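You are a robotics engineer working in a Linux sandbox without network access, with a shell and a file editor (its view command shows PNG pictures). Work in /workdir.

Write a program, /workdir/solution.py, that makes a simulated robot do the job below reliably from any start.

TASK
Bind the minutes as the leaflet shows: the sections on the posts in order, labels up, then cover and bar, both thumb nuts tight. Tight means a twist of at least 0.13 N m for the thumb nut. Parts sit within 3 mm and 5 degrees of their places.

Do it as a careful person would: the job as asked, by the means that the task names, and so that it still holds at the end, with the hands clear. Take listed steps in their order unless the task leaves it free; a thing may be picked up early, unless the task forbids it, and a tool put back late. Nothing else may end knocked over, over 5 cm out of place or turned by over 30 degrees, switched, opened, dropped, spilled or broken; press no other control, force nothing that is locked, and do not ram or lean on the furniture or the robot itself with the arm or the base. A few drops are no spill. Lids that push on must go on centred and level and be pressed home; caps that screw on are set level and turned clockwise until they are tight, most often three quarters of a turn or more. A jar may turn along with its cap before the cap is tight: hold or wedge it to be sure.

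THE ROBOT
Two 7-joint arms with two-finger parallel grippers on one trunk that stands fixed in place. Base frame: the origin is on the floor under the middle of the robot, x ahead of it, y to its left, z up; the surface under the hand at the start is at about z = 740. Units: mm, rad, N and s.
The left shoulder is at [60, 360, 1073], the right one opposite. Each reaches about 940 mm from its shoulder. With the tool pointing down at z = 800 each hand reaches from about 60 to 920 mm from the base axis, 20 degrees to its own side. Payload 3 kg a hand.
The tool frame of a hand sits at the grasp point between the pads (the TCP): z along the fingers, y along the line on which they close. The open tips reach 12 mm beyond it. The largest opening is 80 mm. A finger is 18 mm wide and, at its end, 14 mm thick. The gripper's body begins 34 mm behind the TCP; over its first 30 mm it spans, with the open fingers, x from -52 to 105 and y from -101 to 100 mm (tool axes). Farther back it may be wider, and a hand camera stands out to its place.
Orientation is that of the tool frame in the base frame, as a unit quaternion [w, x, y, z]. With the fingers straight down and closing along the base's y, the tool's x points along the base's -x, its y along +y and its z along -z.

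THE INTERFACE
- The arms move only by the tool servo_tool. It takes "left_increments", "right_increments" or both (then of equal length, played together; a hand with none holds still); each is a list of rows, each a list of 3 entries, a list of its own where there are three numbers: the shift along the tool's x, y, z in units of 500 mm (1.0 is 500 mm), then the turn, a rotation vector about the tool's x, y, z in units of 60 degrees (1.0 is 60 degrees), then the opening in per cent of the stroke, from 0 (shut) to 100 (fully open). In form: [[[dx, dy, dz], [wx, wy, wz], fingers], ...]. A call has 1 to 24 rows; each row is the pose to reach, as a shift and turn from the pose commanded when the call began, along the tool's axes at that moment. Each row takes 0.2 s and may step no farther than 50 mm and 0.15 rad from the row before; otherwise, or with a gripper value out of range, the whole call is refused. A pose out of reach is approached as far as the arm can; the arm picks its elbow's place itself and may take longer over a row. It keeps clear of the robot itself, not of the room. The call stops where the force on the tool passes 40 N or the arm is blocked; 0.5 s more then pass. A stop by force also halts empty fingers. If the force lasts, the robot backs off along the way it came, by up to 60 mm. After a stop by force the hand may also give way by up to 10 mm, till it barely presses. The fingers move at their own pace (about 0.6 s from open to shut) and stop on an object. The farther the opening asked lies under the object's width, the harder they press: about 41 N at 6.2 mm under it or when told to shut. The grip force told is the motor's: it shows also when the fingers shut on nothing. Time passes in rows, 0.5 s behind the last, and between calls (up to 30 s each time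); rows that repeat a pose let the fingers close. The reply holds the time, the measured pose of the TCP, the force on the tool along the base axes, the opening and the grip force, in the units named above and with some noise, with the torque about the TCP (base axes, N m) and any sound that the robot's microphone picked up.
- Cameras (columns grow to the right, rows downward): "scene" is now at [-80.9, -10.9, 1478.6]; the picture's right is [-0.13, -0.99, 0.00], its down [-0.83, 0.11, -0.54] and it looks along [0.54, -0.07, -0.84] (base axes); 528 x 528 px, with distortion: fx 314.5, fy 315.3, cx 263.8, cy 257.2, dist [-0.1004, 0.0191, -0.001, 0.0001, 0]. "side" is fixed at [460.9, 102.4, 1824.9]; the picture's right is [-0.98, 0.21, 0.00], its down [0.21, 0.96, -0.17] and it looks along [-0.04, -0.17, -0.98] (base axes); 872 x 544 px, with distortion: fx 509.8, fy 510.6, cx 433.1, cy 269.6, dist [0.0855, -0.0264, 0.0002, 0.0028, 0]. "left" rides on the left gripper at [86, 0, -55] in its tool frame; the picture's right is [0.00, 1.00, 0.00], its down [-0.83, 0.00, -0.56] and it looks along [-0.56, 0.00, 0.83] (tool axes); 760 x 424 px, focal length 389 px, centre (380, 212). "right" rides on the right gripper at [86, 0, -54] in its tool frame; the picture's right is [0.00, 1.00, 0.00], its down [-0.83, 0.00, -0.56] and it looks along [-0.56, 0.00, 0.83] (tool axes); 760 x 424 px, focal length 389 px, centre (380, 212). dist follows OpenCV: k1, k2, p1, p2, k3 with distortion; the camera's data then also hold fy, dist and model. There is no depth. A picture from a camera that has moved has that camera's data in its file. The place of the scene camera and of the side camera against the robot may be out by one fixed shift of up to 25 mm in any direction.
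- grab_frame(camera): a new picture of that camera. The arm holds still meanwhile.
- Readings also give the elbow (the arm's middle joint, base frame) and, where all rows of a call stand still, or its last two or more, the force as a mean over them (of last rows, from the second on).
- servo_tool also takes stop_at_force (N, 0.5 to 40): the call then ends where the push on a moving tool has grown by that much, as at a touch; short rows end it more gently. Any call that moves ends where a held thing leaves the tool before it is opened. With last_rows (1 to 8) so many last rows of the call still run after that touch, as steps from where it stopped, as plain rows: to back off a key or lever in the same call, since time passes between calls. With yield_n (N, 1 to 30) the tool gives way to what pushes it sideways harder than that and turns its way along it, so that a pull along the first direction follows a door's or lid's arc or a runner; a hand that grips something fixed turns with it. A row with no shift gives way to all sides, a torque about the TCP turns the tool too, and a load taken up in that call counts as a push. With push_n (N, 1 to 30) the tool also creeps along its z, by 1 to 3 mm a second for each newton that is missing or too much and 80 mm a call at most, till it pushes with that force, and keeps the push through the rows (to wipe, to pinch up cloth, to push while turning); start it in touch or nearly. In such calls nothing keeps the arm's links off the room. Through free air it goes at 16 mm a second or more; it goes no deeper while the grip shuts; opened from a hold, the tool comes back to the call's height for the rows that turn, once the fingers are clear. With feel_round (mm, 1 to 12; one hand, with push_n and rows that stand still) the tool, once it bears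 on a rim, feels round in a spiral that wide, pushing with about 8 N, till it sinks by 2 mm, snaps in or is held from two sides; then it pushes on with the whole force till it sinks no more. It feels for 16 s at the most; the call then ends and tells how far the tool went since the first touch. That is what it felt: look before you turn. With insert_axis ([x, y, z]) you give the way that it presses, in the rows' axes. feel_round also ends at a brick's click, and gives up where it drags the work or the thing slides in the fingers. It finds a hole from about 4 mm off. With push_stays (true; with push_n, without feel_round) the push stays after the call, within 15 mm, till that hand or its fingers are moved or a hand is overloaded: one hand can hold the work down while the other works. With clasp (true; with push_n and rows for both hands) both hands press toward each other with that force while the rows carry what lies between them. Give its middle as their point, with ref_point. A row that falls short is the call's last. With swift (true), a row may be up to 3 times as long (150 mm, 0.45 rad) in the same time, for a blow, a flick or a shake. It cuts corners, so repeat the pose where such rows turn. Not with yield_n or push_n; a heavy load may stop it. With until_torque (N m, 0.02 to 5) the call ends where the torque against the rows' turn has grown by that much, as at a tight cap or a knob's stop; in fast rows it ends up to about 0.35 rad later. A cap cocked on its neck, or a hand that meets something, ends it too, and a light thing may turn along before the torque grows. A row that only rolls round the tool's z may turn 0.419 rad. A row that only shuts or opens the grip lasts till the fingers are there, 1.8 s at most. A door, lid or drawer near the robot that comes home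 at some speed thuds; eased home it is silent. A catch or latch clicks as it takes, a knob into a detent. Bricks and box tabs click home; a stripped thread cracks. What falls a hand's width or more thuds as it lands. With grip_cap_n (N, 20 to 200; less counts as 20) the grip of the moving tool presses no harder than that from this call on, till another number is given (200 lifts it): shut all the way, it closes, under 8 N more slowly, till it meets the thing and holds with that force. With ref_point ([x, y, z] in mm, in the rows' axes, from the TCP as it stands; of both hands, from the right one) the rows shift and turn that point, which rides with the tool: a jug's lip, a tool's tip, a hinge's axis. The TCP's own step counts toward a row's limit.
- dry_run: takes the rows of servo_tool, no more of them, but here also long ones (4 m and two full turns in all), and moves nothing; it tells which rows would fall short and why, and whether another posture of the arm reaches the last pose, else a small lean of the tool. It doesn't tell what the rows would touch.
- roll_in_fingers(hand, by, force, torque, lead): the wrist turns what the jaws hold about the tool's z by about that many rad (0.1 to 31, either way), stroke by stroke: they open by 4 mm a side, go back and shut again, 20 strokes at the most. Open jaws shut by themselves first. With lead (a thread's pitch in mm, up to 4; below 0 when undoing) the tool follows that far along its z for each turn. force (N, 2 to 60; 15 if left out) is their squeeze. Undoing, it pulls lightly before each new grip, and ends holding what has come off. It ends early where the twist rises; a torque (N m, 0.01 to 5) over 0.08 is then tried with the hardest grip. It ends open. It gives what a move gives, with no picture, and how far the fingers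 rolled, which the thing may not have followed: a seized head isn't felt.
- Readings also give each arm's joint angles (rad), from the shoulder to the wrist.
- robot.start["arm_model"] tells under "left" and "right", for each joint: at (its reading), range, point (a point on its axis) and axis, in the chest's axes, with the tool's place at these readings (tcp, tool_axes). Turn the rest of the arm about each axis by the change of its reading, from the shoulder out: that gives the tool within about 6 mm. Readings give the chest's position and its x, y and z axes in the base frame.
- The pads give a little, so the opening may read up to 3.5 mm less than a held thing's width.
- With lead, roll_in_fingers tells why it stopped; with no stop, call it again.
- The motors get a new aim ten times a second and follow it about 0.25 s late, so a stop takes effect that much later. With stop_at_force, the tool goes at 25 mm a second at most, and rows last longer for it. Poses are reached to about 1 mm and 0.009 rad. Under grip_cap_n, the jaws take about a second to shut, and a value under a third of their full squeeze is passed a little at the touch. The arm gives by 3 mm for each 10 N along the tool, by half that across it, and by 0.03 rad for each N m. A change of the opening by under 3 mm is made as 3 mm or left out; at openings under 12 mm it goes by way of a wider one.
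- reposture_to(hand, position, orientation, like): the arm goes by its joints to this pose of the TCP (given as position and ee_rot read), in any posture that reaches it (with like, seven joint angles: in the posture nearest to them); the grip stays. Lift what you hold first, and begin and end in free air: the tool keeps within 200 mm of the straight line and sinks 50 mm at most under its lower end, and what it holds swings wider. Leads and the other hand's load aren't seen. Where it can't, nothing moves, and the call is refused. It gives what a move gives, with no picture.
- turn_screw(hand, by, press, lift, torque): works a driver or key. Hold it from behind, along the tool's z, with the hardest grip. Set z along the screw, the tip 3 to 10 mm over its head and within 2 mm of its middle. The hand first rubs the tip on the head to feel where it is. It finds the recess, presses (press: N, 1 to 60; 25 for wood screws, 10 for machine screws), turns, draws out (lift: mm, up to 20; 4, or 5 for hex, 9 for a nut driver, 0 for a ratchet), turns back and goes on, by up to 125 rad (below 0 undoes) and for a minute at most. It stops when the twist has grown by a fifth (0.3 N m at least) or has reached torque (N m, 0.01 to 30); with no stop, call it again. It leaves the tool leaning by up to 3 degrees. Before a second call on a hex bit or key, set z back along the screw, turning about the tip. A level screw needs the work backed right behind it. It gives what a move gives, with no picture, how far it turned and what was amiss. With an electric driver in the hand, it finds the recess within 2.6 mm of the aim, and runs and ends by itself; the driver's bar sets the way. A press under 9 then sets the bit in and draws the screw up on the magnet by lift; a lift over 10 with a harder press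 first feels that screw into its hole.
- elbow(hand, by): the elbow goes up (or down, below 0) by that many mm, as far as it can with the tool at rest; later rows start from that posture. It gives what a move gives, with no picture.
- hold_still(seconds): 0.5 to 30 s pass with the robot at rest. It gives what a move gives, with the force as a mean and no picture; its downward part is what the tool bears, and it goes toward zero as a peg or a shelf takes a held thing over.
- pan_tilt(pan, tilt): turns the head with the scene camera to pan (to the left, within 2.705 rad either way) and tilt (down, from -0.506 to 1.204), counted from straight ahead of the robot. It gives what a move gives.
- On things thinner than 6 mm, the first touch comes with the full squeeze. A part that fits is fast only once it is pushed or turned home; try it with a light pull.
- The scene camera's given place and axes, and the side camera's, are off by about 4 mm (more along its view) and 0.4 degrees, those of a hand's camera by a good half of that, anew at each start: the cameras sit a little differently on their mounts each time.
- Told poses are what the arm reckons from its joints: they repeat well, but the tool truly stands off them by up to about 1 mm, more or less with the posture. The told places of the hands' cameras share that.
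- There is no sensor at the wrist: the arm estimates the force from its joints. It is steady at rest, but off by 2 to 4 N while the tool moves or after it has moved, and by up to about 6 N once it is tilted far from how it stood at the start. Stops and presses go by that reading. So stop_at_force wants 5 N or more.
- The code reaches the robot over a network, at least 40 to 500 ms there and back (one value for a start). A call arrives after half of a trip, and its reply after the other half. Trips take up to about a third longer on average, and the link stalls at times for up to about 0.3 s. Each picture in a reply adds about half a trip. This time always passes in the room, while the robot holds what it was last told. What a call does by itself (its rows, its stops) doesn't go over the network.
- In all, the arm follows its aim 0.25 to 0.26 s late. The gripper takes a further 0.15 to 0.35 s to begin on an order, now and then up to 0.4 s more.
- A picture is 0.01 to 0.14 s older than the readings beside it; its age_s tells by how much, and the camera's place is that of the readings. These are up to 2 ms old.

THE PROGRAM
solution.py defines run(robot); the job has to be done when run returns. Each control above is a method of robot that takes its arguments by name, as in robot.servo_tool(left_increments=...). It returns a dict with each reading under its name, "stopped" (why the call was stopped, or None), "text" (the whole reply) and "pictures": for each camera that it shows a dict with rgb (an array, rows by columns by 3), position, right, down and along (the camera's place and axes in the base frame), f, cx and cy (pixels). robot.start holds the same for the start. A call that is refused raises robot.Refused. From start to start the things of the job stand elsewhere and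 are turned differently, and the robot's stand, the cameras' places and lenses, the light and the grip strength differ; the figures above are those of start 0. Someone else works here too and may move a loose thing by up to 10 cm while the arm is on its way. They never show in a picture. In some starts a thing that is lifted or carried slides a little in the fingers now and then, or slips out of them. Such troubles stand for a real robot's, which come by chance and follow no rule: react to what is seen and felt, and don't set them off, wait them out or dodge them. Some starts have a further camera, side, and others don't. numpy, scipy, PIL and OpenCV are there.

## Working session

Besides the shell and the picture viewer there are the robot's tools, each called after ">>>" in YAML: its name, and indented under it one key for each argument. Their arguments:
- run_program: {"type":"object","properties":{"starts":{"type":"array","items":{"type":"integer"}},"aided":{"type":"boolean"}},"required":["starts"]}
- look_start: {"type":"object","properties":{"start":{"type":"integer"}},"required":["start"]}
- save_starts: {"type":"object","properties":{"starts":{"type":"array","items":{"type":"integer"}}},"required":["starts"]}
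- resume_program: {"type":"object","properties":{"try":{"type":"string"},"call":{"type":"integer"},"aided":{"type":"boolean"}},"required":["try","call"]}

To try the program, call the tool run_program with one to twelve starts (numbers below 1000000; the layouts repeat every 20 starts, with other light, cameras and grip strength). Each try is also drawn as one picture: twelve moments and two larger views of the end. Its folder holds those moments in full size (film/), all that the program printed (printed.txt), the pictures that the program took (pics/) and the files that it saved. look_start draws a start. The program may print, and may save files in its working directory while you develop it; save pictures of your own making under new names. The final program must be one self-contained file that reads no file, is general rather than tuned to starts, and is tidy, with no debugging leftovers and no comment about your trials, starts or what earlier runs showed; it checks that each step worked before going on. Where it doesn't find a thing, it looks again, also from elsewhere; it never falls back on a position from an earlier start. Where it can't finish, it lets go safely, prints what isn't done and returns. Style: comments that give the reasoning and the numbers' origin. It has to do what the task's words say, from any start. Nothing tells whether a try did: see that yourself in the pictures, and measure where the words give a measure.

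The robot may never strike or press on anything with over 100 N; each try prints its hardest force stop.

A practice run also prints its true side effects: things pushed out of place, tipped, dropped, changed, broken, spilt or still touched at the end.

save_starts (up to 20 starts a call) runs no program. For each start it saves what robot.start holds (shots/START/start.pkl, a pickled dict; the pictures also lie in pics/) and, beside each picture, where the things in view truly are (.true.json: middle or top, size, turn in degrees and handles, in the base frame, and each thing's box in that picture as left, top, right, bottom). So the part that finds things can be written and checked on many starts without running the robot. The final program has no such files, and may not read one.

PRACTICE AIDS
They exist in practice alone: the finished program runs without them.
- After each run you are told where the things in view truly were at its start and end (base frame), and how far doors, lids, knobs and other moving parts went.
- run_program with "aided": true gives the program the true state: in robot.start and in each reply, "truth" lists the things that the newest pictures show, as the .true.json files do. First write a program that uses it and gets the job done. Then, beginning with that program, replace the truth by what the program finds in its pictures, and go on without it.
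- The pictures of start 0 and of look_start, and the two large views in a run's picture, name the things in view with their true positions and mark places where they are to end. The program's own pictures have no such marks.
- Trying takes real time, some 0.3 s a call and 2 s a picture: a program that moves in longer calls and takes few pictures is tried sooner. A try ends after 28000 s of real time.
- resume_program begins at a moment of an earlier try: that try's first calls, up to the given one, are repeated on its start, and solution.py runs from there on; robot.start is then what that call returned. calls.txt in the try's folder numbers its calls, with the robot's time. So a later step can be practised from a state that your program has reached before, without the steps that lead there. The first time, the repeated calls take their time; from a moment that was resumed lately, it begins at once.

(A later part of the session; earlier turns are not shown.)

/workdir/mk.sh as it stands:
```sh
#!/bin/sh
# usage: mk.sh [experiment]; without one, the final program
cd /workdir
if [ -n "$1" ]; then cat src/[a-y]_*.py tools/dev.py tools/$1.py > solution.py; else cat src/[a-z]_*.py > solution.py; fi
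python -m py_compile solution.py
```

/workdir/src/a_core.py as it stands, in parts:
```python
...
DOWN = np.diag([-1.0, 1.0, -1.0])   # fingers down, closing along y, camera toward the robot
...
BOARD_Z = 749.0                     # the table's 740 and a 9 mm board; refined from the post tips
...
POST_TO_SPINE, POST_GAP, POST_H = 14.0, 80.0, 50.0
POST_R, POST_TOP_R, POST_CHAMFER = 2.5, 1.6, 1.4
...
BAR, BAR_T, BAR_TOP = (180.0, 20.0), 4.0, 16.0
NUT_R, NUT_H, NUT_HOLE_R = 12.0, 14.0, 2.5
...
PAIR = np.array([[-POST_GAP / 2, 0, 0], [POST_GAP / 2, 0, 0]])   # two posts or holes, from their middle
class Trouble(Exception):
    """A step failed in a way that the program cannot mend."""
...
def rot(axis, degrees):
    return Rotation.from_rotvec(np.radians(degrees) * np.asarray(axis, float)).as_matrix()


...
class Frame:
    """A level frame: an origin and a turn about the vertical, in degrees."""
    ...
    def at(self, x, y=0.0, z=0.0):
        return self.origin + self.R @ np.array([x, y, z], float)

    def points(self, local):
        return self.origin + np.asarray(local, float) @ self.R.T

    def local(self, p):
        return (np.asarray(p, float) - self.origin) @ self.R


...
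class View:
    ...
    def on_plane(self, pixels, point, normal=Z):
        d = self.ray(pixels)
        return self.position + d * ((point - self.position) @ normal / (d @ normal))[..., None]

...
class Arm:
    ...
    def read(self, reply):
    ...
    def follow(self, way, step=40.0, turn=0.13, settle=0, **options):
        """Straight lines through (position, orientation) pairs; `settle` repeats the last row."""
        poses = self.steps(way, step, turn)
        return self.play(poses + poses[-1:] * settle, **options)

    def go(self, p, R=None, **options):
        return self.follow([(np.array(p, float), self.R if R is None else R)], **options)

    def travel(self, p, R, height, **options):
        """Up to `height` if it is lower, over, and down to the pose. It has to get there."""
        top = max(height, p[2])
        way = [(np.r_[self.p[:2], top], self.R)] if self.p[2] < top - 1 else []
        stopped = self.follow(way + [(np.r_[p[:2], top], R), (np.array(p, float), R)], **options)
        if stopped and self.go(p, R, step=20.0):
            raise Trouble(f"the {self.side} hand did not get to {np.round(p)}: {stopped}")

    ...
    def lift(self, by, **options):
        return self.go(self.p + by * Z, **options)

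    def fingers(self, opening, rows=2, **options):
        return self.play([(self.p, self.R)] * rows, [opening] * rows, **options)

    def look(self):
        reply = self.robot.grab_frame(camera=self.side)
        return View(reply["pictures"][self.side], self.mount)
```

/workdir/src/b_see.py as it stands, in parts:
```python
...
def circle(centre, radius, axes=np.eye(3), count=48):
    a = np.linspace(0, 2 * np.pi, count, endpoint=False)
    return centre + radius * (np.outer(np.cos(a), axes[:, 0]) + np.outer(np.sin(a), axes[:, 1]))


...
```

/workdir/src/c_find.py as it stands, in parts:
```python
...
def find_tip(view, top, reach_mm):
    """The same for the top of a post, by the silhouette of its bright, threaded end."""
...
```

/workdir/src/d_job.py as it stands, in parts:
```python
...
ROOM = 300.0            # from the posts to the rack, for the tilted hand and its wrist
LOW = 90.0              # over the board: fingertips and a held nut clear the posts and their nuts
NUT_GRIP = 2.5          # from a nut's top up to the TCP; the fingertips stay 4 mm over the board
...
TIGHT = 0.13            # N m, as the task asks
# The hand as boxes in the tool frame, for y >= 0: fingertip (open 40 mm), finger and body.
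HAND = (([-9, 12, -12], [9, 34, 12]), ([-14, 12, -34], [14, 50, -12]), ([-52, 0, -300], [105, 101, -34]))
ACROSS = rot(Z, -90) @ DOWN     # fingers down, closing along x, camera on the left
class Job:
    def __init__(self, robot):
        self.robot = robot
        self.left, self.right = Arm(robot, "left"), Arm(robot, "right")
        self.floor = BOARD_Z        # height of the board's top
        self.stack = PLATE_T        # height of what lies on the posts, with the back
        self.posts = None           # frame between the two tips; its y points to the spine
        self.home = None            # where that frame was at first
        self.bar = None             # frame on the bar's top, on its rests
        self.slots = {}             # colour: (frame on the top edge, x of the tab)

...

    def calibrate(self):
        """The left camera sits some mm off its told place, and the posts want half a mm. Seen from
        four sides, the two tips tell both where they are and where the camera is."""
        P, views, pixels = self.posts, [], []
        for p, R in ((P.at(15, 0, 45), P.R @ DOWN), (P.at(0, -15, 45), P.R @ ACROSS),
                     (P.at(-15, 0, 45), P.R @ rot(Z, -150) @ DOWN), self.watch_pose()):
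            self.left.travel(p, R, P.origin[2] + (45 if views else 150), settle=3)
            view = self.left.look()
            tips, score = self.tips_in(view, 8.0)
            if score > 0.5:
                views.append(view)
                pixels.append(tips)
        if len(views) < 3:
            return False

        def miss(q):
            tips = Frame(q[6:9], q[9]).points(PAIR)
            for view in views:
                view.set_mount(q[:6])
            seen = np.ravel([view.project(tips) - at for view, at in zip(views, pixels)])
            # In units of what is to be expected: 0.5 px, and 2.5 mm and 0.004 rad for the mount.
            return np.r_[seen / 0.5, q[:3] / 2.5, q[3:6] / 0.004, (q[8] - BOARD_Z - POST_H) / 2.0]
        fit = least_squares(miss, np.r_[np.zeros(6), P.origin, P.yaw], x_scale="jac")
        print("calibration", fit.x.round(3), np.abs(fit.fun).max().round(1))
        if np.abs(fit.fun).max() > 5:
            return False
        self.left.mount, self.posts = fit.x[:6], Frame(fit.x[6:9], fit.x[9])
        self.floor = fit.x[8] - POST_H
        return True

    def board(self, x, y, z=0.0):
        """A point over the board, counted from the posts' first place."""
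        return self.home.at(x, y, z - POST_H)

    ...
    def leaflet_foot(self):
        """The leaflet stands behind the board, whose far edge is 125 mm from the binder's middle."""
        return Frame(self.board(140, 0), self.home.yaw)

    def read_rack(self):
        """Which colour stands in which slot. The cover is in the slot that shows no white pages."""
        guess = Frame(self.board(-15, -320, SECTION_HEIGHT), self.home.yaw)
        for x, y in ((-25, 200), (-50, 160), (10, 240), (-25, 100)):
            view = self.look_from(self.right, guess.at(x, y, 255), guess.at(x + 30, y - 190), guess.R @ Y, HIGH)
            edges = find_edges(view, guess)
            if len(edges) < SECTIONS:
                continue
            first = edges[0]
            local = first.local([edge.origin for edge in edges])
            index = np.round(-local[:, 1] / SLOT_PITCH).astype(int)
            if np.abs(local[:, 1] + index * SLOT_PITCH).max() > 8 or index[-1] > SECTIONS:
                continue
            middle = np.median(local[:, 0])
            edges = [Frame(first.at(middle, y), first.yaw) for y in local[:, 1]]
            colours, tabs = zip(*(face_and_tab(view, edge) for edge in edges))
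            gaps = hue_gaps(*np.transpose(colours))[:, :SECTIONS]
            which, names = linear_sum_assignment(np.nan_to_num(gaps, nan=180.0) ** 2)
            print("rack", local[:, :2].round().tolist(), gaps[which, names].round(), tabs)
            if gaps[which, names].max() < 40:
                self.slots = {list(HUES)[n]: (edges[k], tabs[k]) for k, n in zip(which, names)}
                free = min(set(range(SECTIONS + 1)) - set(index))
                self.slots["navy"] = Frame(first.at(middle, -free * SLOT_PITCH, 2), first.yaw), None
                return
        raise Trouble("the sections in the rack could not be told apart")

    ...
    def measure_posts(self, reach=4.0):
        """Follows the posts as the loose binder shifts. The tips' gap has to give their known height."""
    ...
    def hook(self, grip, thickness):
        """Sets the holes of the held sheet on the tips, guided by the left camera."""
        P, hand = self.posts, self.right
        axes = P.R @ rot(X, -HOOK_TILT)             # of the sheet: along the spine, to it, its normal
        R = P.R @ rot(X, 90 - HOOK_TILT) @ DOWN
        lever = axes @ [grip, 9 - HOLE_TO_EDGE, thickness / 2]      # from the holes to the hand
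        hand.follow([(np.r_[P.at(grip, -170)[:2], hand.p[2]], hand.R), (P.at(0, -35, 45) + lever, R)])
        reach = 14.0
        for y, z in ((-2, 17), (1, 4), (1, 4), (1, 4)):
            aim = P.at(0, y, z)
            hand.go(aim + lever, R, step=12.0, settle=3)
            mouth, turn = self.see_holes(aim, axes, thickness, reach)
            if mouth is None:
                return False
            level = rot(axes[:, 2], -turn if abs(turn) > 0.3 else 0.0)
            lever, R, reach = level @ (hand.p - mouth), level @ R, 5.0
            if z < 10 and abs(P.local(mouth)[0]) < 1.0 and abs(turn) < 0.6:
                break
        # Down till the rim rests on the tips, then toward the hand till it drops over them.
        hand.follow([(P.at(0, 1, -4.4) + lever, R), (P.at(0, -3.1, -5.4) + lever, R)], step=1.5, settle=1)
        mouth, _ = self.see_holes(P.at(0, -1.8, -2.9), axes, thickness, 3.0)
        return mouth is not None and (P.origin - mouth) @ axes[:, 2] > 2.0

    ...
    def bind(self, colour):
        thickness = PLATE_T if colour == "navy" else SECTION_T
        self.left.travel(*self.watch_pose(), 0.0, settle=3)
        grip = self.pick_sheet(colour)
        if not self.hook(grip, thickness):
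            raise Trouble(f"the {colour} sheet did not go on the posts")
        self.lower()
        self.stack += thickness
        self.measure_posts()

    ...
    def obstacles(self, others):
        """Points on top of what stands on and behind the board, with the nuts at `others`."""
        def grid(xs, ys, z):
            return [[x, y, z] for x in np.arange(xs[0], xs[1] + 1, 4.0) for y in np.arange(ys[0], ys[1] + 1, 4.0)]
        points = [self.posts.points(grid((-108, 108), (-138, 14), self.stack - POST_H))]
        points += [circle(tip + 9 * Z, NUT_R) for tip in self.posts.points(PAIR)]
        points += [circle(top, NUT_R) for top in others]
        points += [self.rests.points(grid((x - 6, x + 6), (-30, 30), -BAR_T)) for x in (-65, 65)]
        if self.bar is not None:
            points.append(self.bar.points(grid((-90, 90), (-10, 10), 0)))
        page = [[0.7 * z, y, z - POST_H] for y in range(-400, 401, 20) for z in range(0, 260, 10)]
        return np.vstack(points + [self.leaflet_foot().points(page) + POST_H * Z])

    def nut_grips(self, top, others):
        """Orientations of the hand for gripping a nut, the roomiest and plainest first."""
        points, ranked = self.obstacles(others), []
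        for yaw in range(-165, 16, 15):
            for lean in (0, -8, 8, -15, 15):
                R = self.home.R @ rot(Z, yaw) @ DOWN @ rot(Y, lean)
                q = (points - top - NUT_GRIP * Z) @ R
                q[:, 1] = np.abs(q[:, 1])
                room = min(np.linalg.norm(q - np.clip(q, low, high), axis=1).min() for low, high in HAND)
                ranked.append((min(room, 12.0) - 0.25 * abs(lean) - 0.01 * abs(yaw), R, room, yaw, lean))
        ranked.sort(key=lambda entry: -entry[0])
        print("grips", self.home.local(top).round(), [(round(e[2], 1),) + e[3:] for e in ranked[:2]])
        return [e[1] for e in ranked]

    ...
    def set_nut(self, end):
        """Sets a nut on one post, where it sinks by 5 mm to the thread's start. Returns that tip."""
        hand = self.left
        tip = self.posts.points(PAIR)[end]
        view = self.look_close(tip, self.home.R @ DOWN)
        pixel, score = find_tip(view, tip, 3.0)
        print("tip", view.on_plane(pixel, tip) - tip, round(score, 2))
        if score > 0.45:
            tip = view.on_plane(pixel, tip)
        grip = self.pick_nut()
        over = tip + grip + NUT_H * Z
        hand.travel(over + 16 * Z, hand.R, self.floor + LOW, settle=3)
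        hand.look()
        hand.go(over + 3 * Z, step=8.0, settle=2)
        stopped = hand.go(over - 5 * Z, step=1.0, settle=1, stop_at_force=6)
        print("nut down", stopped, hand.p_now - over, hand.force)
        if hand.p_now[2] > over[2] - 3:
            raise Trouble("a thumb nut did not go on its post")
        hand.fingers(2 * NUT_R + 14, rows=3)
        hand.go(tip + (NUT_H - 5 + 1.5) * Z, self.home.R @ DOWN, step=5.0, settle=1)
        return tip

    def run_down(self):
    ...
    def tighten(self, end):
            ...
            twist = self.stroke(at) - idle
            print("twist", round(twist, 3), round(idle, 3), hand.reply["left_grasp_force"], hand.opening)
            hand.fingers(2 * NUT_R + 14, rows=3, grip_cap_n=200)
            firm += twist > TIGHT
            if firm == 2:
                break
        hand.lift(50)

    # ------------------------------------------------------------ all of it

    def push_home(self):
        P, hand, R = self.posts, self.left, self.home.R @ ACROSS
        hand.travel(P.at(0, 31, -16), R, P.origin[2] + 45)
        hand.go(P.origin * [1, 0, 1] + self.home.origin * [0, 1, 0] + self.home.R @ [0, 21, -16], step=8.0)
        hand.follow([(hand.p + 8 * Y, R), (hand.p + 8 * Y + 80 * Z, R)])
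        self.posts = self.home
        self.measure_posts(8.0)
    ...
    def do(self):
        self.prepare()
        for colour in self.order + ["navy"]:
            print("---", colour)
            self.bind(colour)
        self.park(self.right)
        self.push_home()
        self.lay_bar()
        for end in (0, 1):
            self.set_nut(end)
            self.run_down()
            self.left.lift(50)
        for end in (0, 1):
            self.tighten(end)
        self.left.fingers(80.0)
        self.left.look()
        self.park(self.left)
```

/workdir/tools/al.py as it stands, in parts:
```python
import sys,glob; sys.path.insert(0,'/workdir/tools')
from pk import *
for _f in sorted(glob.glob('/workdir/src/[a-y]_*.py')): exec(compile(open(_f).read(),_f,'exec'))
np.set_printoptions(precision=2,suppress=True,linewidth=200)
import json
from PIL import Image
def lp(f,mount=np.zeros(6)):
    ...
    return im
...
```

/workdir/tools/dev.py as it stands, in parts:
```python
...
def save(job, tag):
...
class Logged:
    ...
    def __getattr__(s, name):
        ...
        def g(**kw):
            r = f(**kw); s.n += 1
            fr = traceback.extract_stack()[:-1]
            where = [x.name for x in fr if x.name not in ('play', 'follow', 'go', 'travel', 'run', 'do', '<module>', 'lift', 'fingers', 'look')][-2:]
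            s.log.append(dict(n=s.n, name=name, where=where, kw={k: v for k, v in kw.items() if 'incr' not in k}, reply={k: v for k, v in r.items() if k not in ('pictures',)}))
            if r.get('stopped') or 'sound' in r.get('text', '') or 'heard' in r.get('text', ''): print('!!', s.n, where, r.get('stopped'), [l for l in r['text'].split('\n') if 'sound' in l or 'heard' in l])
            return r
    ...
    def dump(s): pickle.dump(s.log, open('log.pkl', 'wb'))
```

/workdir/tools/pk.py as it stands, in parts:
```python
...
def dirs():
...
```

```bash
cd /workdir; python - <<'E'
s=open('src/d_job.py').read()
# touch
s=s.replace('''        def miss(q):
            tips = Frame(q[6:9], q[9]).points(PAIR)''','''        def miss(q, height, doubt):
            tips = Frame(q[6:9], q[9]).points(PAIR)''')
s=s.replace('''(q[8] - BOARD_Z - POST_H) / 2.0]
        fit = least_squares(miss, np.r_[np.zeros(6), P.origin, P.yaw], x_scale="jac")
        print("calibration", fit.x.round(3), np.abs(fit.fun).max().round(1))
        if np.abs(fit.fun).max() > 5:
            return False
''','''(q[8] - height) / doubt]
        fit = least_squares(miss, np.r_[np.zeros(6), P.origin, P.yaw], x_scale="jac", args=(P.origin[2], 2.0))
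        print("calibration", fit.x.round(3), np.abs(fit.fun).max().round(1))
        height = self.feel_tips(Frame(fit.x[6:9], fit.x[9])) if np.abs(fit.fun).max() < 5 else None
        if height is None:
            return False
        fit = least_squares(miss, fit.x, x_scale="jac", args=(height, 0.15))
        print("calibration", fit.x.round(3), np.abs(fit.fun).max().round(1))
''')
s=s.replace('''    def calibrate(self):''','''    def feel_tips(self, P):
        """Steep views leave the height in doubt by 2 mm, so two fingertips rest on the posts' tips."""
        hand = self.left
        hand.asked = POST_GAP - FINGER[1]
        hand.travel(P.at(0, 0, FINGER_TIP + 8), P.R @ ACROSS, P.origin[2] + 45)
        before = hand.force
        hand.lift(-12, step=3.0, settle=2)
        height, touched = hand.p_now[2] - FINGER_TIP, hand.p_now[2] - hand.p[2] > 0.8
        print("touch", height, hand.p_now - hand.p, hand.force - before)
        hand.asked = 80.0
        hand.lift(40)
        return height if touched else None

    def calibrate(self):''')
s=s.replace('''LOW = 90.0''','''FINGER, FINGER_TIP = (18.0, 14.0), 12.0     # a fingertip's width and thickness; its end beyond the TCP
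LOW = 90.0''')
s=s.replace('''        points += [circle(tip + 9 * Z, NUT_R) for tip in self.posts.points(PAIR)]
''','''        points += [circle(tip + 4 * Z, NUT_R) if self.nut_on[end] else circle(tip, POST_R)
                   for end, tip in enumerate(self.posts.points(PAIR))]
''')
s=s.replace('''        page = [[0.7 * z, y, z - POST_H] for y in range(-400, 401, 20) for z in range(0, 260, 10)]
        return np.vstack(points + [self.leaflet_foot().points(page) + POST_H * Z])
''','''        page = [[0.7 * (z + 9), y, z] for y in range(-400, 401, 20) for z in range(0, 260, 10)]
        return np.vstack(points + [self.leaflet_foot().points(page)])
''')
s=s.replace('''        self.slots = {} ''','''        self.nut_on = [False, False]
        self.slots = {} ''')
s=s.replace('''                room = min(np.linalg.norm(q - np.clip(q, low, high), axis=1).min() for low, high in HAND)
''','''                room = min(np.maximum(low - q, q - high).max(1).min() for low, high in HAND)
''')
s=s.replace("HAND = (([-9, 12, -12], [9, 34, 12]), ([-14, 12, -34], [14, 50, -12]), ([-52, 0, -300], [105, 101, -34]))",
"HAND = np.array([[[-9, -34, -34], [9, 34, 12]], [[-14, -50, -99], [14, 50, -12]],\n                 [[-52, -101, -300], [105, 101, -34]]])")
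s=s.replace("                q[:, 1] = np.abs(q[:, 1])\n","")
s=s.replace("# The hand as boxes in the tool frame, for y >= 0: fingertip (open 40 mm), finger and body.","# The hand as boxes in the tool frame: the fingertips (open by 40 mm), the fingers and the body.")
s=s.replace("[(round(e[2], 1),) + e[3:]","[(round(float(e[2]), 1),) + e[3:]")
i=s.index("        hand.go(tip + (NUT_H - 5 + 1.5)"); j=s.index("    # ------------------------------------------------------------ all of it")
s=s[:i]+'''        self.nut_on[end] = True
        return tip

    def stroke(self, axis, drift):
        """One clockwise stroke of 240 degrees. Returns the twist at its end, or None without a nut."""
        hand = self.left

        def roll(yaws):
            return hand.follow([(hand.p, self.home.R @ rot(Z, yaw) @ DOWN) for yaw in yaws], turn=0.4, settle=1)
        if roll([-70, 50]):
            return None
        hand.fingers(0.0, rows=2, grip_cap_n=32)
        if abs(hand.opening - 2 * NUT_R) > 4:
            return None
        hand.go(axis + drift)
        if roll([-70, -190]) or abs(hand.opening - 2 * NUT_R) > 4:
            return None
        held, force = hand.reply["left_moment"][2], hand.reply["left_grasp_force"]
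        hand.fingers(2 * NUT_R + 14)
        print("%.2f" % (held - hand.reply["left_moment"][2]), end=" ")
        return held - hand.reply["left_moment"][2]

    def screw_down(self, end, tip):
        hand = self.left
        axis = tip + (self.stack + BAR_T + NUT_H + 4.5 - POST_H) * Z
        hand.go(axis, self.home.R @ rot(Z, -70) @ DOWN, step=5.0)
        firm = 0
        for count in range(16):
            away = (self.home.points(PAIR)[end] - axis) * [1, 1, 0]
            drift = np.clip(away, -1, 1) * (count > 1 and np.linalg.norm(away) < 10)
            twist = self.stroke(axis, drift)
            if twist is None:
                raise Trouble("lost the nut")
            axis = axis + drift
            firm = firm + 1 if twist > TIGHT else 0
            if firm == 2:
                break
        print("strokes", count + 1)
        hand.follow([(hand.p + 50 * Z, hand.R), (hand.p + 50 * Z, self.home.R @ ACROSS)], grip_cap_n=200)
        hand.look()

'''+s[j:]
s=s.replace('''            self.set_nut(end)
            self.run_down()
            self.left.lift(50)
        for end in (0, 1):
            self.tighten(end)
''','''            self.screw_down(end, self.set_nut(end))
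''')
s=s.replace("pixel, score = find_tip(view, tip, 3.0)","pixel, score = find_tip(view, tip, 5.0)")
s=s.replace('''        if score > 0.45:
            tip = view.on_plane(pixel, tip)
''','''        if score < 0.45:
            raise Trouble("tip not seen")
        tip = view.on_plane(pixel, tip)
''')
s=s.replace('''        print("nut down", stopped, hand.p_now - over, hand.force)''','''        print("nut down", hand.p_now - over, hand.force)''')
s=s.replace('''        return mouth is not None and (P.origin - mouth) @ axes[:, 2] > 2.0''','''        return mouth is not None and 2.0 < (P.origin - mouth) @ axes[:, 2] < 5.0''')
s=s.replace('''        if not self.hook(grip, thickness):
            raise Trouble(f"the {colour} sheet did not go on the posts")
''','''        for attempt in range(3):
            if self.right.opening < 1.0:
                raise Trouble(f"the {colour} sheet was lost")
            if self.hook(grip, thickness):
                break
            print("HOOK FAILED")
            self.right.lift(45, step=12.0)
            self.right.go(self.right.p + self.posts.R @ [0, -50, 40])
            self.measure_posts()
        else:
            raise Trouble(f"the {colour} sheet did not go on the posts")
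''')
s=s.replace('''        hand.follow([(np.r_[P.at(grip, -170)[:2], hand.p[2]], hand.R), (P.at(0, -35, 45) + lever, R)])
''','''        if hand.R[2, 2] < -0.99:
            hand.go(np.r_[P.at(grip, -170)[:2], hand.p[2]])
        hand.go(P.at(0, -35, 45) + lever, R)
''')
s=s.replace('''            print("rack", local[:, :2].round().tolist(), gaps[which, names].round(), tabs)''','''            print("rack", gaps[which, names].round(), np.array(tabs))''')
open('src/d_job.py','w').write(s)
s=open('tools/dev.py').read()
s=s.replace("print('!!', s.n, where, r.get('stopped'),","print('!!', s.n, where[-1], str(r.get('stopped'))[:90],")
open('tools/dev.py','w').write(s)
E
cat > tools/x6.py <<'E'
import builtins
_out = []
def print(*a, end='\n'): _out.append(' '.join(str(x) for x in a) + end)
def run(robot):
    robot = Logged(robot); job = Job(robot)
    try:
        job.do(); print('DONE')
    except Exception as e:
        print('FAILED at call', robot.n, traceback.format_exc()[-300:])
    robot.dump()
    open('out.txt', 'w').write(''.join(_out)); builtins.print(''.join(_out)[-350:])
    try: save(job, 'end')
    except Exception as e: builtins.print(e)
E
./mk.sh x6
cat > tools/t12.py <<'E'
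import sys; sys.path.insert(0,'tools')
from al import *
class Fake: start={'left_ee_rot':[0,0,1,0],'left_position':[0,0,0],'left_force':[0,0,0],'left_opening':80,'right_ee_rot':[0,0,1,0],'right_position':[0,0,0],'right_force':[0,0,0],'right_opening':80}
j=Job(Fake()); j.home=j.posts=Frame([400,0,799]); j.rests=j.bar=Frame([395,128,765])
for n in [(118,118),(-19,67),(112,75),(-88,46),(16,59),(-134,31),(84,61),(75,63),(-5,75),(-136,75),(-23,81),(10,171),(65,169),(-4,46),(100,198),(-133,136)]:
    j.nut_grips(j.board(*n,14),[])
E
python tools/t12.py
```

```text
grips [118. 118. -36.] [(10.5, 0, 0), (14.5, 0, -8)]
grips [-19.  67. -36.] [(12.5, -90, 0), (16.5, -90, -8)]
grips [112.  75. -36.] [(6.4, 0, 8), (0.5, 0, 0)]
grips [-88.  46. -36.] [(8.7, -60, 0), (11.0, -75, -15)]
grips [ 16.  59. -36.] [(12.7, -90, -15), (8.7, -90, -8)]
grips [-134.   31.  -36.] [(17.0, 0, 0), (20.5, -15, 0)]
grips [ 84.  61. -36.] [(6.6, 0, 8), (6.4, 15, 8)]
grips [ 75.  63. -36.] [(5.3, -90, 0), (5.6, -60, -8)]
grips [ -5.  75. -36.] [(16.5, -90, 0), (13.0, -75, -8)]
grips [-136.   75.  -36.] [(25.5, 0, 0), (12.5, -15, 0)]
grips [-23.  81. -36.] [(12.5, -75, 0), (14.0, -75, 8)]
grips [ 10. 171. -36.] [(12.5, -75, 0), (11.9, -105, 0)]
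grips [ 65. 169. -36.] [(2.0, -90, 0), (2.5, -90, 8)]
grips [ -4.  46. -36.] [(9.4, -90, -15), (6.9, -90, -8)]
grips [100. 198. -36.] [(12.5, 0, 0), (12.8, 0, 8)]
grips [-133.  136.  -36.] [(24.0, 0, 0), (22.2, -15, 0)]
```

>>> run_program:
  starts: [5,6,7,8,9,10,11,12,13,14]
  aided: true

```text
start 5: the program ran to its end; ended at 550 s after 264 calls; force stops 0; side effects: minutes nut0 is still touched; picture: runs/026_start5/film.png
truly, at the start (base frame, mm): orange section middle [558.0, -168.0, 829.0], turned 41.0 degrees; purple section middle [558.0, -285.0, 829.0], turned 40.0 degrees; blue section middle [558.0, -90.0, 829.0], turned 39.0 degrees; green section middle [558.0, -207.0, 829.0], turned 39.0 degrees; yellow section middle [558.0, -129.0, 829.0], turned 38.0 degrees; red section middle [558.0, -246.0, 829.0], turned 37.0 degrees; binder cover middle [558.0, -324.0, 825.0], turned -57.0 degrees; clamp bar middle [568.0, 260.0, 763.0], turned -90.0 degrees; thumb nut middle [589.0, 191.0, 756.0], turned -16.0 degrees; thumb nut middle [439.0, 163.0, 756.0], turned -99.0 degrees; binder back middle [573.0, 70.0, 774.0], turned -90.0 degrees; binding board middle [538.0, 50.0, 764.0], turned -90.0 degrees; binder leaflet middle [858.0, -2.0, 873.0], turned -83.0 degrees; white lead middle [644.0, -540.0, 743.0]; white plug middle [735.0, -504.0, 747.0], turned -90.0 degrees
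truly, at the end (base frame, mm): orange section middle [573.0, 65.0, 755.0], turned -90.0 degrees; purple section middle [572.0, 65.0, 760.0], turned -90.0 degrees; blue section middle [572.0, 65.0, 765.0], turned -90.0 degrees; green section middle [572.0, 65.0, 770.0], turned -90.0 degrees; yellow section middle [572.0, 64.0, 775.0], turned -90.0 degrees; red section middle [572.0, 64.0, 780.0], turned -90.0 degrees; binder cover middle [573.0, 70.0, 784.0], turned -90.0 degrees; clamp bar middle [572.0, 132.0, 788.0], turned -89.0 degrees; thumb nut middle [532.0, 132.0, 804.0], turned -16.0 degrees; thumb nut middle [503.0, 360.0, 756.0], turned -99.0 degrees; binder back middle [572.0, 70.0, 774.0], turned -90.0 degrees; binding board middle [538.0, 50.0, 764.0], turned -90.0 degrees; binder leaflet middle [858.0, -2.0, 873.0], turned -83.0 degrees
-0.17 -1.8 ] [-0.1 -2.1 -0.3]
FAILED at call 263 'DONE')
    ~~~~~~^^
  File "solution.py", line 961, in do
    self.screw_down(end, self.set_nut(end))
                         ~~~~~~~~~~~~^^^^^
  File "solution.py", line 884, in set_nut
    raise Trouble("a thumb nut did not go on its post")
<run_path>.Trouble: a thumb nut did not go on its post

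start 6: the program ran to its end; ended at 312 s after 187 calls; force stops 0; side effects: minutes yellow is still touched; picture: runs/026_start6/film.png
truly, at the start (base frame, mm): orange section middle [458.0, -318.0, 829.0], turned 31.0 degrees; purple section middle [458.0, -435.0, 829.0], turned 31.0 degrees; blue section middle [458.0, -240.0, 829.0], turned 30.0 degrees; green section middle [458.0, -357.0, 829.0], turned 30.0 degrees; yellow section middle [458.0, -279.0, 829.0], turned 29.0 degrees; red section middle [458.0, -396.0, 829.0], turned 29.0 degrees; binder cover middle [458.0, -474.0, 825.0], turned -45.0 degrees; clamp bar middle [468.0, 110.0, 763.0], turned -90.0 degrees; thumb nut middle [573.0, 180.0, 756.0], turned -161.0 degrees; thumb nut middle [557.0, 43.0, 756.0], turned -68.0 degrees; binder leaflet middle [741.0, 5.0, 873.0], turned -92.0 degrees; binder back middle [473.0, -80.0, 774.0], turned -90.0 degrees; binding board middle [438.0, -100.0, 764.0], turned -90.0 degrees
truly, at the end (base frame, mm): orange section middle [471.0, -21.0, 755.0], turned -92.0 degrees; purple section middle [471.0, -20.0, 760.0], turned -92.0 degrees; blue section middle [471.0, -20.0, 765.0], turned -92.0 degrees; green section middle [471.0, -20.0, 770.0], turned -92.0 degrees; yellow section middle [469.0, -58.0, 920.0], turned -93.0 degrees; red section middle [458.0, -396.0, 829.0], turned 47.0 degrees; binder cover middle [458.0, -474.0, 825.0], turned -30.0 degrees; clamp bar middle [468.0, 110.0, 763.0], turned -90.0 degrees; thumb nut middle [573.0, 180.0, 756.0], turned -161.0 degrees; thumb nut middle [469.0, 210.0, 756.0], turned -69.0 degrees; binder back middle [472.0, -15.0, 774.0], turned -92.0 degrees; binding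 board middle [438.0, -100.0, 764.0], turned -90.0 degrees; binder leaflet middle [741.0, 5.0, 873.0], turned -92.0 degrees
ts [ 0.  -1.5  0.2] 0.75 0.65
FAILED at call 186 01, in run
    job.do(); print('DONE')
    ~~~~~~^^
  File "solution.py", line 956, in do
    self.bind(colour)
    ~~~~~~~~~^^^^^^^^
  File "solution.py", line 736, in bind
    raise Trouble(f"the {colour} sheet did not go on the posts")
<run_path>.Trouble: the yellow sheet did not go on the posts

start 7: the program ran to its end; ended at 68 s after 46 calls; force stops 0; side effects: none; picture: runs/026_start7/film.png
truly, at the start (base frame, mm): orange section middle [608.0, -268.0, 829.0], turned 37.0 degrees; purple section middle [608.0, -385.0, 829.0], turned 36.0 degrees; blue section middle [608.0, -190.0, 829.0], turned 36.0 degrees; green section middle [608.0, -307.0, 829.0], turned 35.0 degrees; yellow section middle [608.0, -229.0, 829.0], turned 34.0 degrees; red section middle [608.0, -346.0, 829.0], turned 34.0 degrees; binder cover middle [608.0, -424.0, 825.0], turned -49.0 degrees; clamp bar middle [618.0, 160.0, 763.0], turned -90.0 degrees; thumb nut middle [689.0, 273.0, 756.0], turned 87.0 degrees; thumb nut middle [606.0, 212.0, 756.0], turned 91.0 degrees; binder back middle [623.0, -30.0, 774.0], turned -90.0 degrees; binding board middle [588.0, -50.0, 764.0], turned -90.0 degrees
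truly, at the end (base frame, mm): orange section middle [608.0, -268.0, 829.0], turned 38.0 degrees; purple section middle [608.0, -385.0, 829.0], turned 38.0 degrees; blue section middle [608.0, -190.0, 829.0], turned 37.0 degrees; green section middle [608.0, -307.0, 829.0], turned 37.0 degrees; yellow section middle [608.0, -229.0, 829.0], turned 36.0 degrees; red section middle [608.0, -346.0, 829.0], turned 35.0 degrees; binder cover middle [608.0, -424.0, 825.0], turned -45.0 degrees; clamp bar middle [618.0, 160.0, 763.0], turned -90.0 degrees; thumb nut middle [689.0, 273.0, 756.0], turned 86.0 degrees; thumb nut middle [619.0, 260.0, 756.0], turned 91.0 degrees; binder back middle [623.0, 46.0, 774.0], turned -90.0 degrees; binding board middle [588.0, -50.0, 764.0], turned -90.0 degrees; binder leaflet middle [897.0, -31.0, 873.0], turned -100.0 degrees
 0.3 0.3] 0.16 0.81
--- orange
FAILED at call 45 ptions)
    ~~~~~~~~~~^^^^^^^^^^^^^^^^^^^^^^^^^^^^^^^^^^^^^^^^^^^^^^^^^^^^^^^^^^^^^^^^^^^^^^
  File "solution.py", line 190, in travel
    raise Trouble(f"the {self.side} hand did not get to {np.round(p)}: {stopped}")
<run_path>.Trouble: the right hand did not get to [ 636. -270. 1066.]: fell short

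start 8: the program ran to its end; ended at 41 s after 24 calls; force stops 0; side effects: none; picture: runs/026_start8/film.png
truly, at the start (base frame, mm): orange section middle [608.0, -218.0, 829.0], turned 39.0 degrees; purple section middle [608.0, -335.0, 829.0], turned 38.0 degrees; blue section middle [608.0, -140.0, 829.0], turned 37.0 degrees; green section middle [608.0, -257.0, 829.0], turned 37.0 degrees; yellow section middle [608.0, -179.0, 829.0], turned 36.0 degrees; red section middle [608.0, -296.0, 829.0], turned 35.0 degrees; binder cover middle [608.0, -374.0, 825.0], turned -49.0 degrees; clamp bar middle [618.0, 210.0, 763.0], turned -90.0 degrees; thumb nut middle [561.0, 369.0, 756.0], turned -42.0 degrees; thumb nut middle [708.0, 307.0, 756.0], turned -145.0 degrees; binder back middle [623.0, 20.0, 774.0], turned -90.0 degrees; binder leaflet middle [910.0, 56.0, 873.0], turned -97.0 degrees; binding board middle [588.0, 0.0, 764.0], turned -90.0 degrees
truly, at the end (base frame, mm): orange section middle [608.0, -218.0, 829.0], turned 38.0 degrees; purple section middle [608.0, -335.0, 829.0], turned 38.0 degrees; blue section middle [608.0, -140.0, 829.0], turned 37.0 degrees; green section middle [608.0, -257.0, 829.0], turned 37.0 degrees; yellow section middle [608.0, -179.0, 829.0], turned 36.0 degrees; red section middle [608.0, -296.0, 829.0], turned 35.0 degrees; binder cover middle [608.0, -374.0, 825.0], turned -51.0 degrees; clamp bar middle [618.0, 210.0, 763.0], turned -90.0 degrees; thumb nut middle [561.0, 369.0, 756.0], turned -43.0 degrees; thumb nut middle [708.0, 307.0, 756.0], turned -145.0 degrees; binding board middle [588.0, 0.0, 764.0], turned -90.0 degrees; binder back middle [623.0, 20.0, 774.0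], turned -90.0 degrees; binder leaflet middle [910.0, 56.0, 873.0], turned -97.0 degrees
ue', 'green', 'yellow', 'red']
FAILED at call 23 ptions)
    ~~~~~~~~~~^^^^^^^^^^^^^^^^^^^^^^^^^^^^^^^^^^^^^^^^^^^^^^^^^^^^^^^^^^^^^^^^^^^^^^
  File "solution.py", line 190, in travel
    raise Trouble(f"the {self.side} hand did not get to {np.round(p)}: {stopped}")
<run_path>.Trouble: the right hand did not get to [ 632.  -93. 1083.]: fell short

start 9: the program ran to its end; ended at 110 s after 68 calls; force stops 0; side effects: none; picture: runs/026_start9/film.png
truly, at the start (base frame, mm): orange section middle [608.0, -268.0, 829.0], turned 33.0 degrees; purple section middle [608.0, -385.0, 829.0], turned 32.0 degrees; blue section middle [608.0, -190.0, 829.0], turned 31.0 degrees; green section middle [608.0, -307.0, 829.0], turned 31.0 degrees; yellow section middle [608.0, -229.0, 829.0], turned 31.0 degrees; red section middle [608.0, -346.0, 829.0], turned 30.0 degrees; binder cover middle [608.0, -424.0, 825.0], turned -46.0 degrees; clamp bar middle [618.0, 160.0, 763.0], turned -90.0 degrees; thumb nut middle [713.0, 313.0, 756.0], turned 110.0 degrees; thumb nut middle [698.0, 95.0, 756.0], turned -105.0 degrees; binder back middle [623.0, -30.0, 774.0], turned -90.0 degrees; binding board middle [588.0, -50.0, 764.0], turned -90.0 degrees; binder leaflet middle [881.0, -14.0, 873.0], turned -91.0 degrees; white lead middle [694.0, -640.0, 743.0]
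truly, at the end (base frame, mm): orange section middle [608.0, -268.0, 829.0], turned 41.0 degrees; purple section middle [608.0, -385.0, 829.0], turned 40.0 degrees; blue section middle [608.0, -190.0, 829.0], turned 40.0 degrees; green section middle [608.0, -307.0, 829.0], turned 39.0 degrees; yellow section middle [608.0, -229.0, 829.0], turned 38.0 degrees; red section middle [608.0, -346.0, 829.0], turned 38.0 degrees; binder cover middle [608.0, -424.0, 825.0], turned -49.0 degrees; clamp bar middle [618.0, 160.0, 763.0], turned -90.0 degrees; thumb nut middle [664.0, 284.0, 756.0], turned 104.0 degrees; thumb nut middle [553.0, 261.0, 756.0], turned -115.0 degrees; binder back middle [624.0, 47.0, 774.0], turned -90.0 degrees; binding board middle [588.0, -50.0, 764.0], turned -90.0 degrees; binder leaflet middle [881.0, -14.0, 873.0], turned -91.0 degrees
0.7 -0.1] 0.33 0.71
--- orange
FAILED at call 67 ptions)
    ~~~~~~~~~~^^^^^^^^^^^^^^^^^^^^^^^^^^^^^^^^^^^^^^^^^^^^^^^^^^^^^^^^^^^^^^^^^^^^^^
  File "solution.py", line 190, in travel
    raise Trouble(f"the {self.side} hand did not get to {np.round(p)}: {stopped}")
<run_path>.Trouble: the right hand did not get to [ 634. -266. 1066.]: fell short

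start 10: the program ran to its end; ended at 129 s after 82 calls; force stops 0; side effects: none; picture: runs/026_start10/film.png
truly, at the start (base frame, mm): orange section middle [408.0, -118.0, 829.0], turned 40.0 degrees; purple section middle [408.0, -235.0, 829.0], turned 39.0 degrees; blue section middle [408.0, -40.0, 829.0], turned 39.0 degrees; green section middle [408.0, -157.0, 829.0], turned 38.0 degrees; yellow section middle [408.0, -79.0, 829.0], turned 37.0 degrees; red section middle [408.0, -196.0, 829.0], turned 37.0 degrees; binder cover middle [408.0, -274.0, 825.0], turned -53.0 degrees; clamp bar middle [418.0, 310.0, 763.0], turned -90.0 degrees; thumb nut middle [382.0, 487.0, 756.0], turned -36.0 degrees; thumb nut middle [418.0, 257.0, 756.0], turned 144.0 degrees; binder leaflet middle [668.0, 167.0, 873.0], turned -90.0 degrees; binder back middle [423.0, 120.0, 774.0], turned -90.0 degrees; binding board middle [388.0, 100.0, 764.0], turned -90.0 degrees; loudspeaker middle [713.0, -450.0, 816.0], turned -90.0 degrees; white plug middle [585.0, -454.0, 747.0], turned -90.0 degrees; white lead middle [494.0, -490.0, 743.0]
truly, at the end (base frame, mm): orange section middle [422.0, 197.0, 755.0], turned -91.0 degrees; purple section middle [415.0, -152.0, 912.0], turned 74.0 degrees; blue section middle [408.0, -40.0, 829.0], turned 48.0 degrees; green section middle [408.0, -157.0, 829.0], turned 90.0 degrees; yellow section middle [408.0, -79.0, 829.0], turned 46.0 degrees; red section middle [408.0, -197.0, 829.0], turned -90.0 degrees; binder cover middle [408.0, -274.0, 825.0], turned -40.0 degrees; clamp bar middle [418.0, 310.0, 763.0], turned -90.0 degrees; thumb nut middle [382.0, 487.0, 756.0], turned -36.0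 degrees; thumb nut middle [418.0, 411.0, 756.0], turned 144.0 degrees; binder back middle [422.0, 203.0, 774.0], turned -91.0 degrees; binding board middle [388.0, 100.0, 764.0], turned -90.0 degrees; binder leaflet middle [668.0, 167.0, 873.0], turned -90.0 degrees
ts [-0.   0.   0.1] -0.02 0.62
FAILED at call 81 
  File "solution.py", line 1001, in run
    job.do(); print('DONE')
    ~~~~~~^^
  File "solution.py", line 956, in do
    self.bind(colour)
    ~~~~~~~~~^^^^^^^^
  File "solution.py", line 728, in bind
    raise Trouble(f"the {colour} sheet was lost")
<run_path>.Trouble: the purple sheet was lost

start 11: the program ran to its end; ended at 182 s after 105 calls; force stops 0; side effects: none; picture: runs/026_start11/film.png
truly, at the start (base frame, mm): orange section middle [458.0, -118.0, 829.0], turned 40.0 degrees; purple section middle [458.0, -235.0, 829.0], turned 40.0 degrees; blue section middle [458.0, -40.0, 829.0], turned 39.0 degrees; green section middle [458.0, -157.0, 829.0], turned 38.0 degrees; yellow section middle [458.0, -79.0, 829.0], turned 38.0 degrees; red section middle [458.0, -196.0, 829.0], turned 37.0 degrees; binder cover middle [458.0, -274.0, 825.0], turned -53.0 degrees; clamp bar middle [468.0, 310.0, 763.0], turned -90.0 degrees; thumb nut middle [560.0, 374.0, 756.0], turned 86.0 degrees; thumb nut middle [341.0, 393.0, 756.0], turned 44.0 degrees; binder leaflet middle [741.0, 137.0, 873.0], turned -91.0 degrees; binder back middle [473.0, 120.0, 774.0], turned -90.0 degrees; white plug middle [635.0, -454.0, 747.0], turned -90.0 degrees; white lead middle [544.0, -490.0, 743.0]; binding board middle [438.0, 100.0, 764.0], turned -90.0 degrees; loudspeaker middle [763.0, -450.0, 816.0], turned -90.0 degrees
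truly, at the end (base frame, mm): orange section middle [472.0, 194.0, 755.0], turned -90.0 degrees; purple section middle [473.0, 194.0, 760.0], turned -90.0 degrees; blue section middle [473.0, 194.0, 765.0], turned -90.0 degrees; green section middle [455.0, -157.0, 829.0], turned 67.0 degrees; yellow section middle [458.0, -79.0, 829.0], turned 52.0 degrees; red section middle [458.0, -196.0, 829.0], turned 51.0 degrees; binder cover middle [458.0, -274.0, 825.0], turned -24.0 degrees; clamp bar middle [468.0, 310.0, 763.0], turned -90.0 degrees; thumb nut middle [560.0, 374.0, 756.0], turned 86.0 degrees; thumb nut middle [341.0, 393.0, 756.0], turned 44.0 degrees; binder back middle [472.0, 200.0, 774.0], turned -90.0 degrees; binding board middle [438.0, 100.0, 764.0], turned -90.0 degrees; binder leaflet middle [741.0, 137.0, 873.0], turned -91.0 degrees; white lead middle [544.0, -490.0, 743.0]; white plug middle [635.0, -454.0, 747.0], turned -90.0 degrees
 commanded pose is now the []
FAILED at call 104 :
  File "solution.py", line 1001, in run
    job.do(); print('DONE')
    ~~~~~~^^
  File "solution.py", line 956, in do
    self.bind(colour)
    ~~~~~~~~~^^^^^^^^
  File "solution.py", line 728, in bind
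    raise Trouble(f"the {colour} sheet was lost")
<run_path>.Trouble: the green sheet was lost

start 12: the program ran to its end; ended at 182 s after 94 calls; force stops 0; side effects: none; picture: runs/026_start12/film.png
truly, at the start (base frame, mm): orange section middle [458.0, -268.0, 829.0], turned 47.0 degrees; purple section middle [458.0, -385.0, 829.0], turned 46.0 degrees; blue section middle [458.0, -190.0, 829.0], turned 45.0 degrees; green section middle [458.0, -307.0, 829.0], turned 44.0 degrees; yellow section middle [458.0, -229.0, 829.0], turned 43.0 degrees; red section middle [458.0, -346.0, 829.0], turned 42.0 degrees; binder cover middle [458.0, -424.0, 825.0], turned -58.0 degrees; clamp bar middle [468.0, 160.0, 763.0], turned -90.0 degrees; thumb nut middle [337.0, 107.0, 756.0], turned 180.0 degrees; thumb nut middle [425.0, 349.0, 756.0], turned 108.0 degrees; binder back middle [473.0, -30.0, 774.0], turned -90.0 degrees; binding board middle [438.0, -50.0, 764.0], turned -90.0 degrees; binder leaflet middle [752.0, -51.0, 873.0], turned -91.0 degrees; white lead middle [544.0, -640.0, 743.0]; white plug middle [635.0, -604.0, 747.0], turned -90.0 degrees; white plug middle [635.0, -676.0, 747.0], turned -90.0 degrees
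truly, at the end (base frame, mm): orange section middle [473.0, 43.0, 755.0], turned -90.0 degrees; purple section middle [473.0, 43.0, 760.0], turned -90.0 degrees; blue section middle [459.0, -190.0, 829.0], turned 89.0 degrees; green section middle [458.0, -307.0, 829.0], turned 51.0 degrees; yellow section middle [458.0, -229.0, 829.0], turned 51.0 degrees; red section middle [458.0, -346.0, 829.0], turned 50.0 degrees; binder cover middle [458.0, -424.0, 825.0], turned -31.0 degrees; clamp bar middle [468.0, 160.0, 763.0], turned -90.0 degrees; thumb nut middle [468.0, 259.0, 756.0], turned 180.0 degrees; thumb nut middle [425.0, 349.0, 756.0], turned 108.0 degrees; binder back middle [473.0, 49.0, 774.0], turned -90.0 degrees; binding board middle [438.0, -50.0, 764.0], turned -90.0 degrees; binder leaflet middle [752.0, -51.0, 873.0], turned -91.0 degrees
e commanded pose is now the []
FAILED at call 93 ):
  File "solution.py", line 1001, in run
    job.do(); print('DONE')
    ~~~~~~^^
  File "solution.py", line 956, in do
    self.bind(colour)
    ~~~~~~~~~^^^^^^^^
  File "solution.py", line 728, in bind
    raise Trouble(f"the {colour} sheet was lost")
<run_path>.Trouble: the blue sheet was lost

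start 13: the program ran to its end; ended at 25 s after 13 calls; force stops 0; side effects: none; picture: runs/026_start13/film.png
truly, at the start (base frame, mm): orange section middle [508.0, -218.0, 829.0], turned 40.0 degrees; purple section middle [508.0, -335.0, 829.0], turned 40.0 degrees; blue section middle [508.0, -140.0, 829.0], turned 39.0 degrees; green section middle [508.0, -257.0, 829.0], turned 38.0 degrees; yellow section middle [508.0, -179.0, 829.0], turned 38.0 degrees; red section middle [508.0, -296.0, 829.0], turned 37.0 degrees; binder cover middle [508.0, -374.0, 825.0], turned -51.0 degrees; clamp bar middle [518.0, 210.0, 763.0], turned -90.0 degrees; thumb nut middle [565.0, 365.0, 756.0], turned 37.0 degrees; thumb nut middle [466.0, 359.0, 756.0], turned 125.0 degrees; binder back middle [523.0, 20.0, 774.0], turned -90.0 degrees; binding board middle [488.0, 0.0, 764.0], turned -90.0 degrees; white plug middle [685.0, -554.0, 747.0], turned -90.0 degrees; binder leaflet middle [812.0, -15.0, 873.0], turned -80.0 degrees; white lead middle [594.0, -590.0, 743.0]
truly, at the end (base frame, mm): orange section middle [508.0, -218.0, 829.0], turned 40.0 degrees; purple section middle [508.0, -335.0, 829.0], turned 40.0 degrees; blue section middle [508.0, -140.0, 829.0], turned 39.0 degrees; green section middle [508.0, -257.0, 829.0], turned 38.0 degrees; yellow section middle [508.0, -179.0, 829.0], turned 38.0 degrees; red section middle [508.0, -296.0, 829.0], turned 37.0 degrees; binder cover middle [508.0, -374.0, 825.0], turned -51.0 degrees; clamp bar middle [518.0, 210.0, 763.0], turned -90.0 degrees; thumb nut middle [565.0, 365.0, 756.0], turned 37.0 degrees; thumb nut middle [466.0, 359.0, 756.0], turned 125.0 degrees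; binder back middle [523.0, 20.0, 774.0], turned -90.0 degrees; binding board middle [488.0, 0.0, 764.0], turned -90.0 degrees; binder leaflet middle [812.0, -15.0, 873.0], turned -80.0 degrees; white lead middle [594.0, -590.0, 743.0]
.42  81.82 809.66  -0.99] 36.2
FAILED at call 12 e "solution.py", line 1001, in run
    job.do(); print('DONE')
    ~~~~~~^^
  File "solution.py", line 953, in do
    self.prepare()
    ~~~~~~~~~~~~^^
  File "solution.py", line 940, in prepare
    raise Trouble("the posts could not be measured")
<run_path>.Trouble: the posts could not be measured

start 14: the program ran to its end; ended at 243 s after 150 calls; force stops 0; side effects: minutes green is still touched; picture: runs/026_start14/film.png
truly, at the start (base frame, mm): orange section middle [508.0, -218.0, 829.0], turned 44.0 degrees; purple section middle [508.0, -335.0, 829.0], turned 43.0 degrees; blue section middle [508.0, -140.0, 829.0], turned 42.0 degrees; green section middle [508.0, -257.0, 829.0], turned 41.0 degrees; yellow section middle [508.0, -179.0, 829.0], turned 41.0 degrees; red section middle [508.0, -296.0, 829.0], turned 40.0 degrees; binder cover middle [508.0, -374.0, 825.0], turned -58.0 degrees; clamp bar middle [518.0, 210.0, 763.0], turned -90.0 degrees; thumb nut middle [500.0, 163.0, 756.0], turned 88.0 degrees; thumb nut middle [390.0, 218.0, 756.0], turned -43.0 degrees; binder back middle [523.0, 20.0, 774.0], turned -90.0 degrees; binder leaflet middle [771.0, -19.0, 873.0], turned -90.0 degrees; white plug middle [685.0, -554.0, 747.0], turned -90.0 degrees; white lead middle [594.0, -590.0, 743.0]; binding board middle [488.0, 0.0, 764.0], turned -90.0 degrees; white plug middle [685.0, -626.0, 747.0], turned -90.0 degrees
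truly, at the end (base frame, mm): orange section middle [522.0, 98.0, 755.0], turned -90.0 degrees; purple section middle [523.0, 98.0, 760.0], turned -90.0 degrees; blue section middle [522.0, 98.0, 765.0], turned -90.0 degrees; green section middle [522.0, 60.0, 922.0], turned -90.0 degrees; yellow section middle [508.0, -179.0, 829.0], turned 58.0 degrees; red section middle [508.0, -296.0, 829.0], turned 57.0 degrees; binder cover middle [508.0, -374.0, 825.0], turned -17.0 degrees; clamp bar middle [518.0, 210.0, 763.0], turned -90.0 degrees; thumb nut middle [516.0, 309.0, 756.0], turned 88.0 degrees; thumb nut middle [390.0, 218.0, 756.0], turned -43.0 degrees; binder back middle [522.0, 104.0, 774.0], turned -90.0 degrees; binding board middle [488.0, 0.0, 764.0], turned -90.0 degrees; binder leaflet middle [771.0, -19.0, 873.0], turned -90.0 degrees
ts [-0.   0.   0.1] 0.01 0.58
FAILED at call 149 001, in run
    job.do(); print('DONE')
    ~~~~~~^^
  File "solution.py", line 956, in do
    self.bind(colour)
    ~~~~~~~~~^^^^^^^^
  File "solution.py", line 736, in bind
    raise Trouble(f"the {colour} sheet did not go on the posts")
<run_path>.Trouble: the green sheet did not go on the posts
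```

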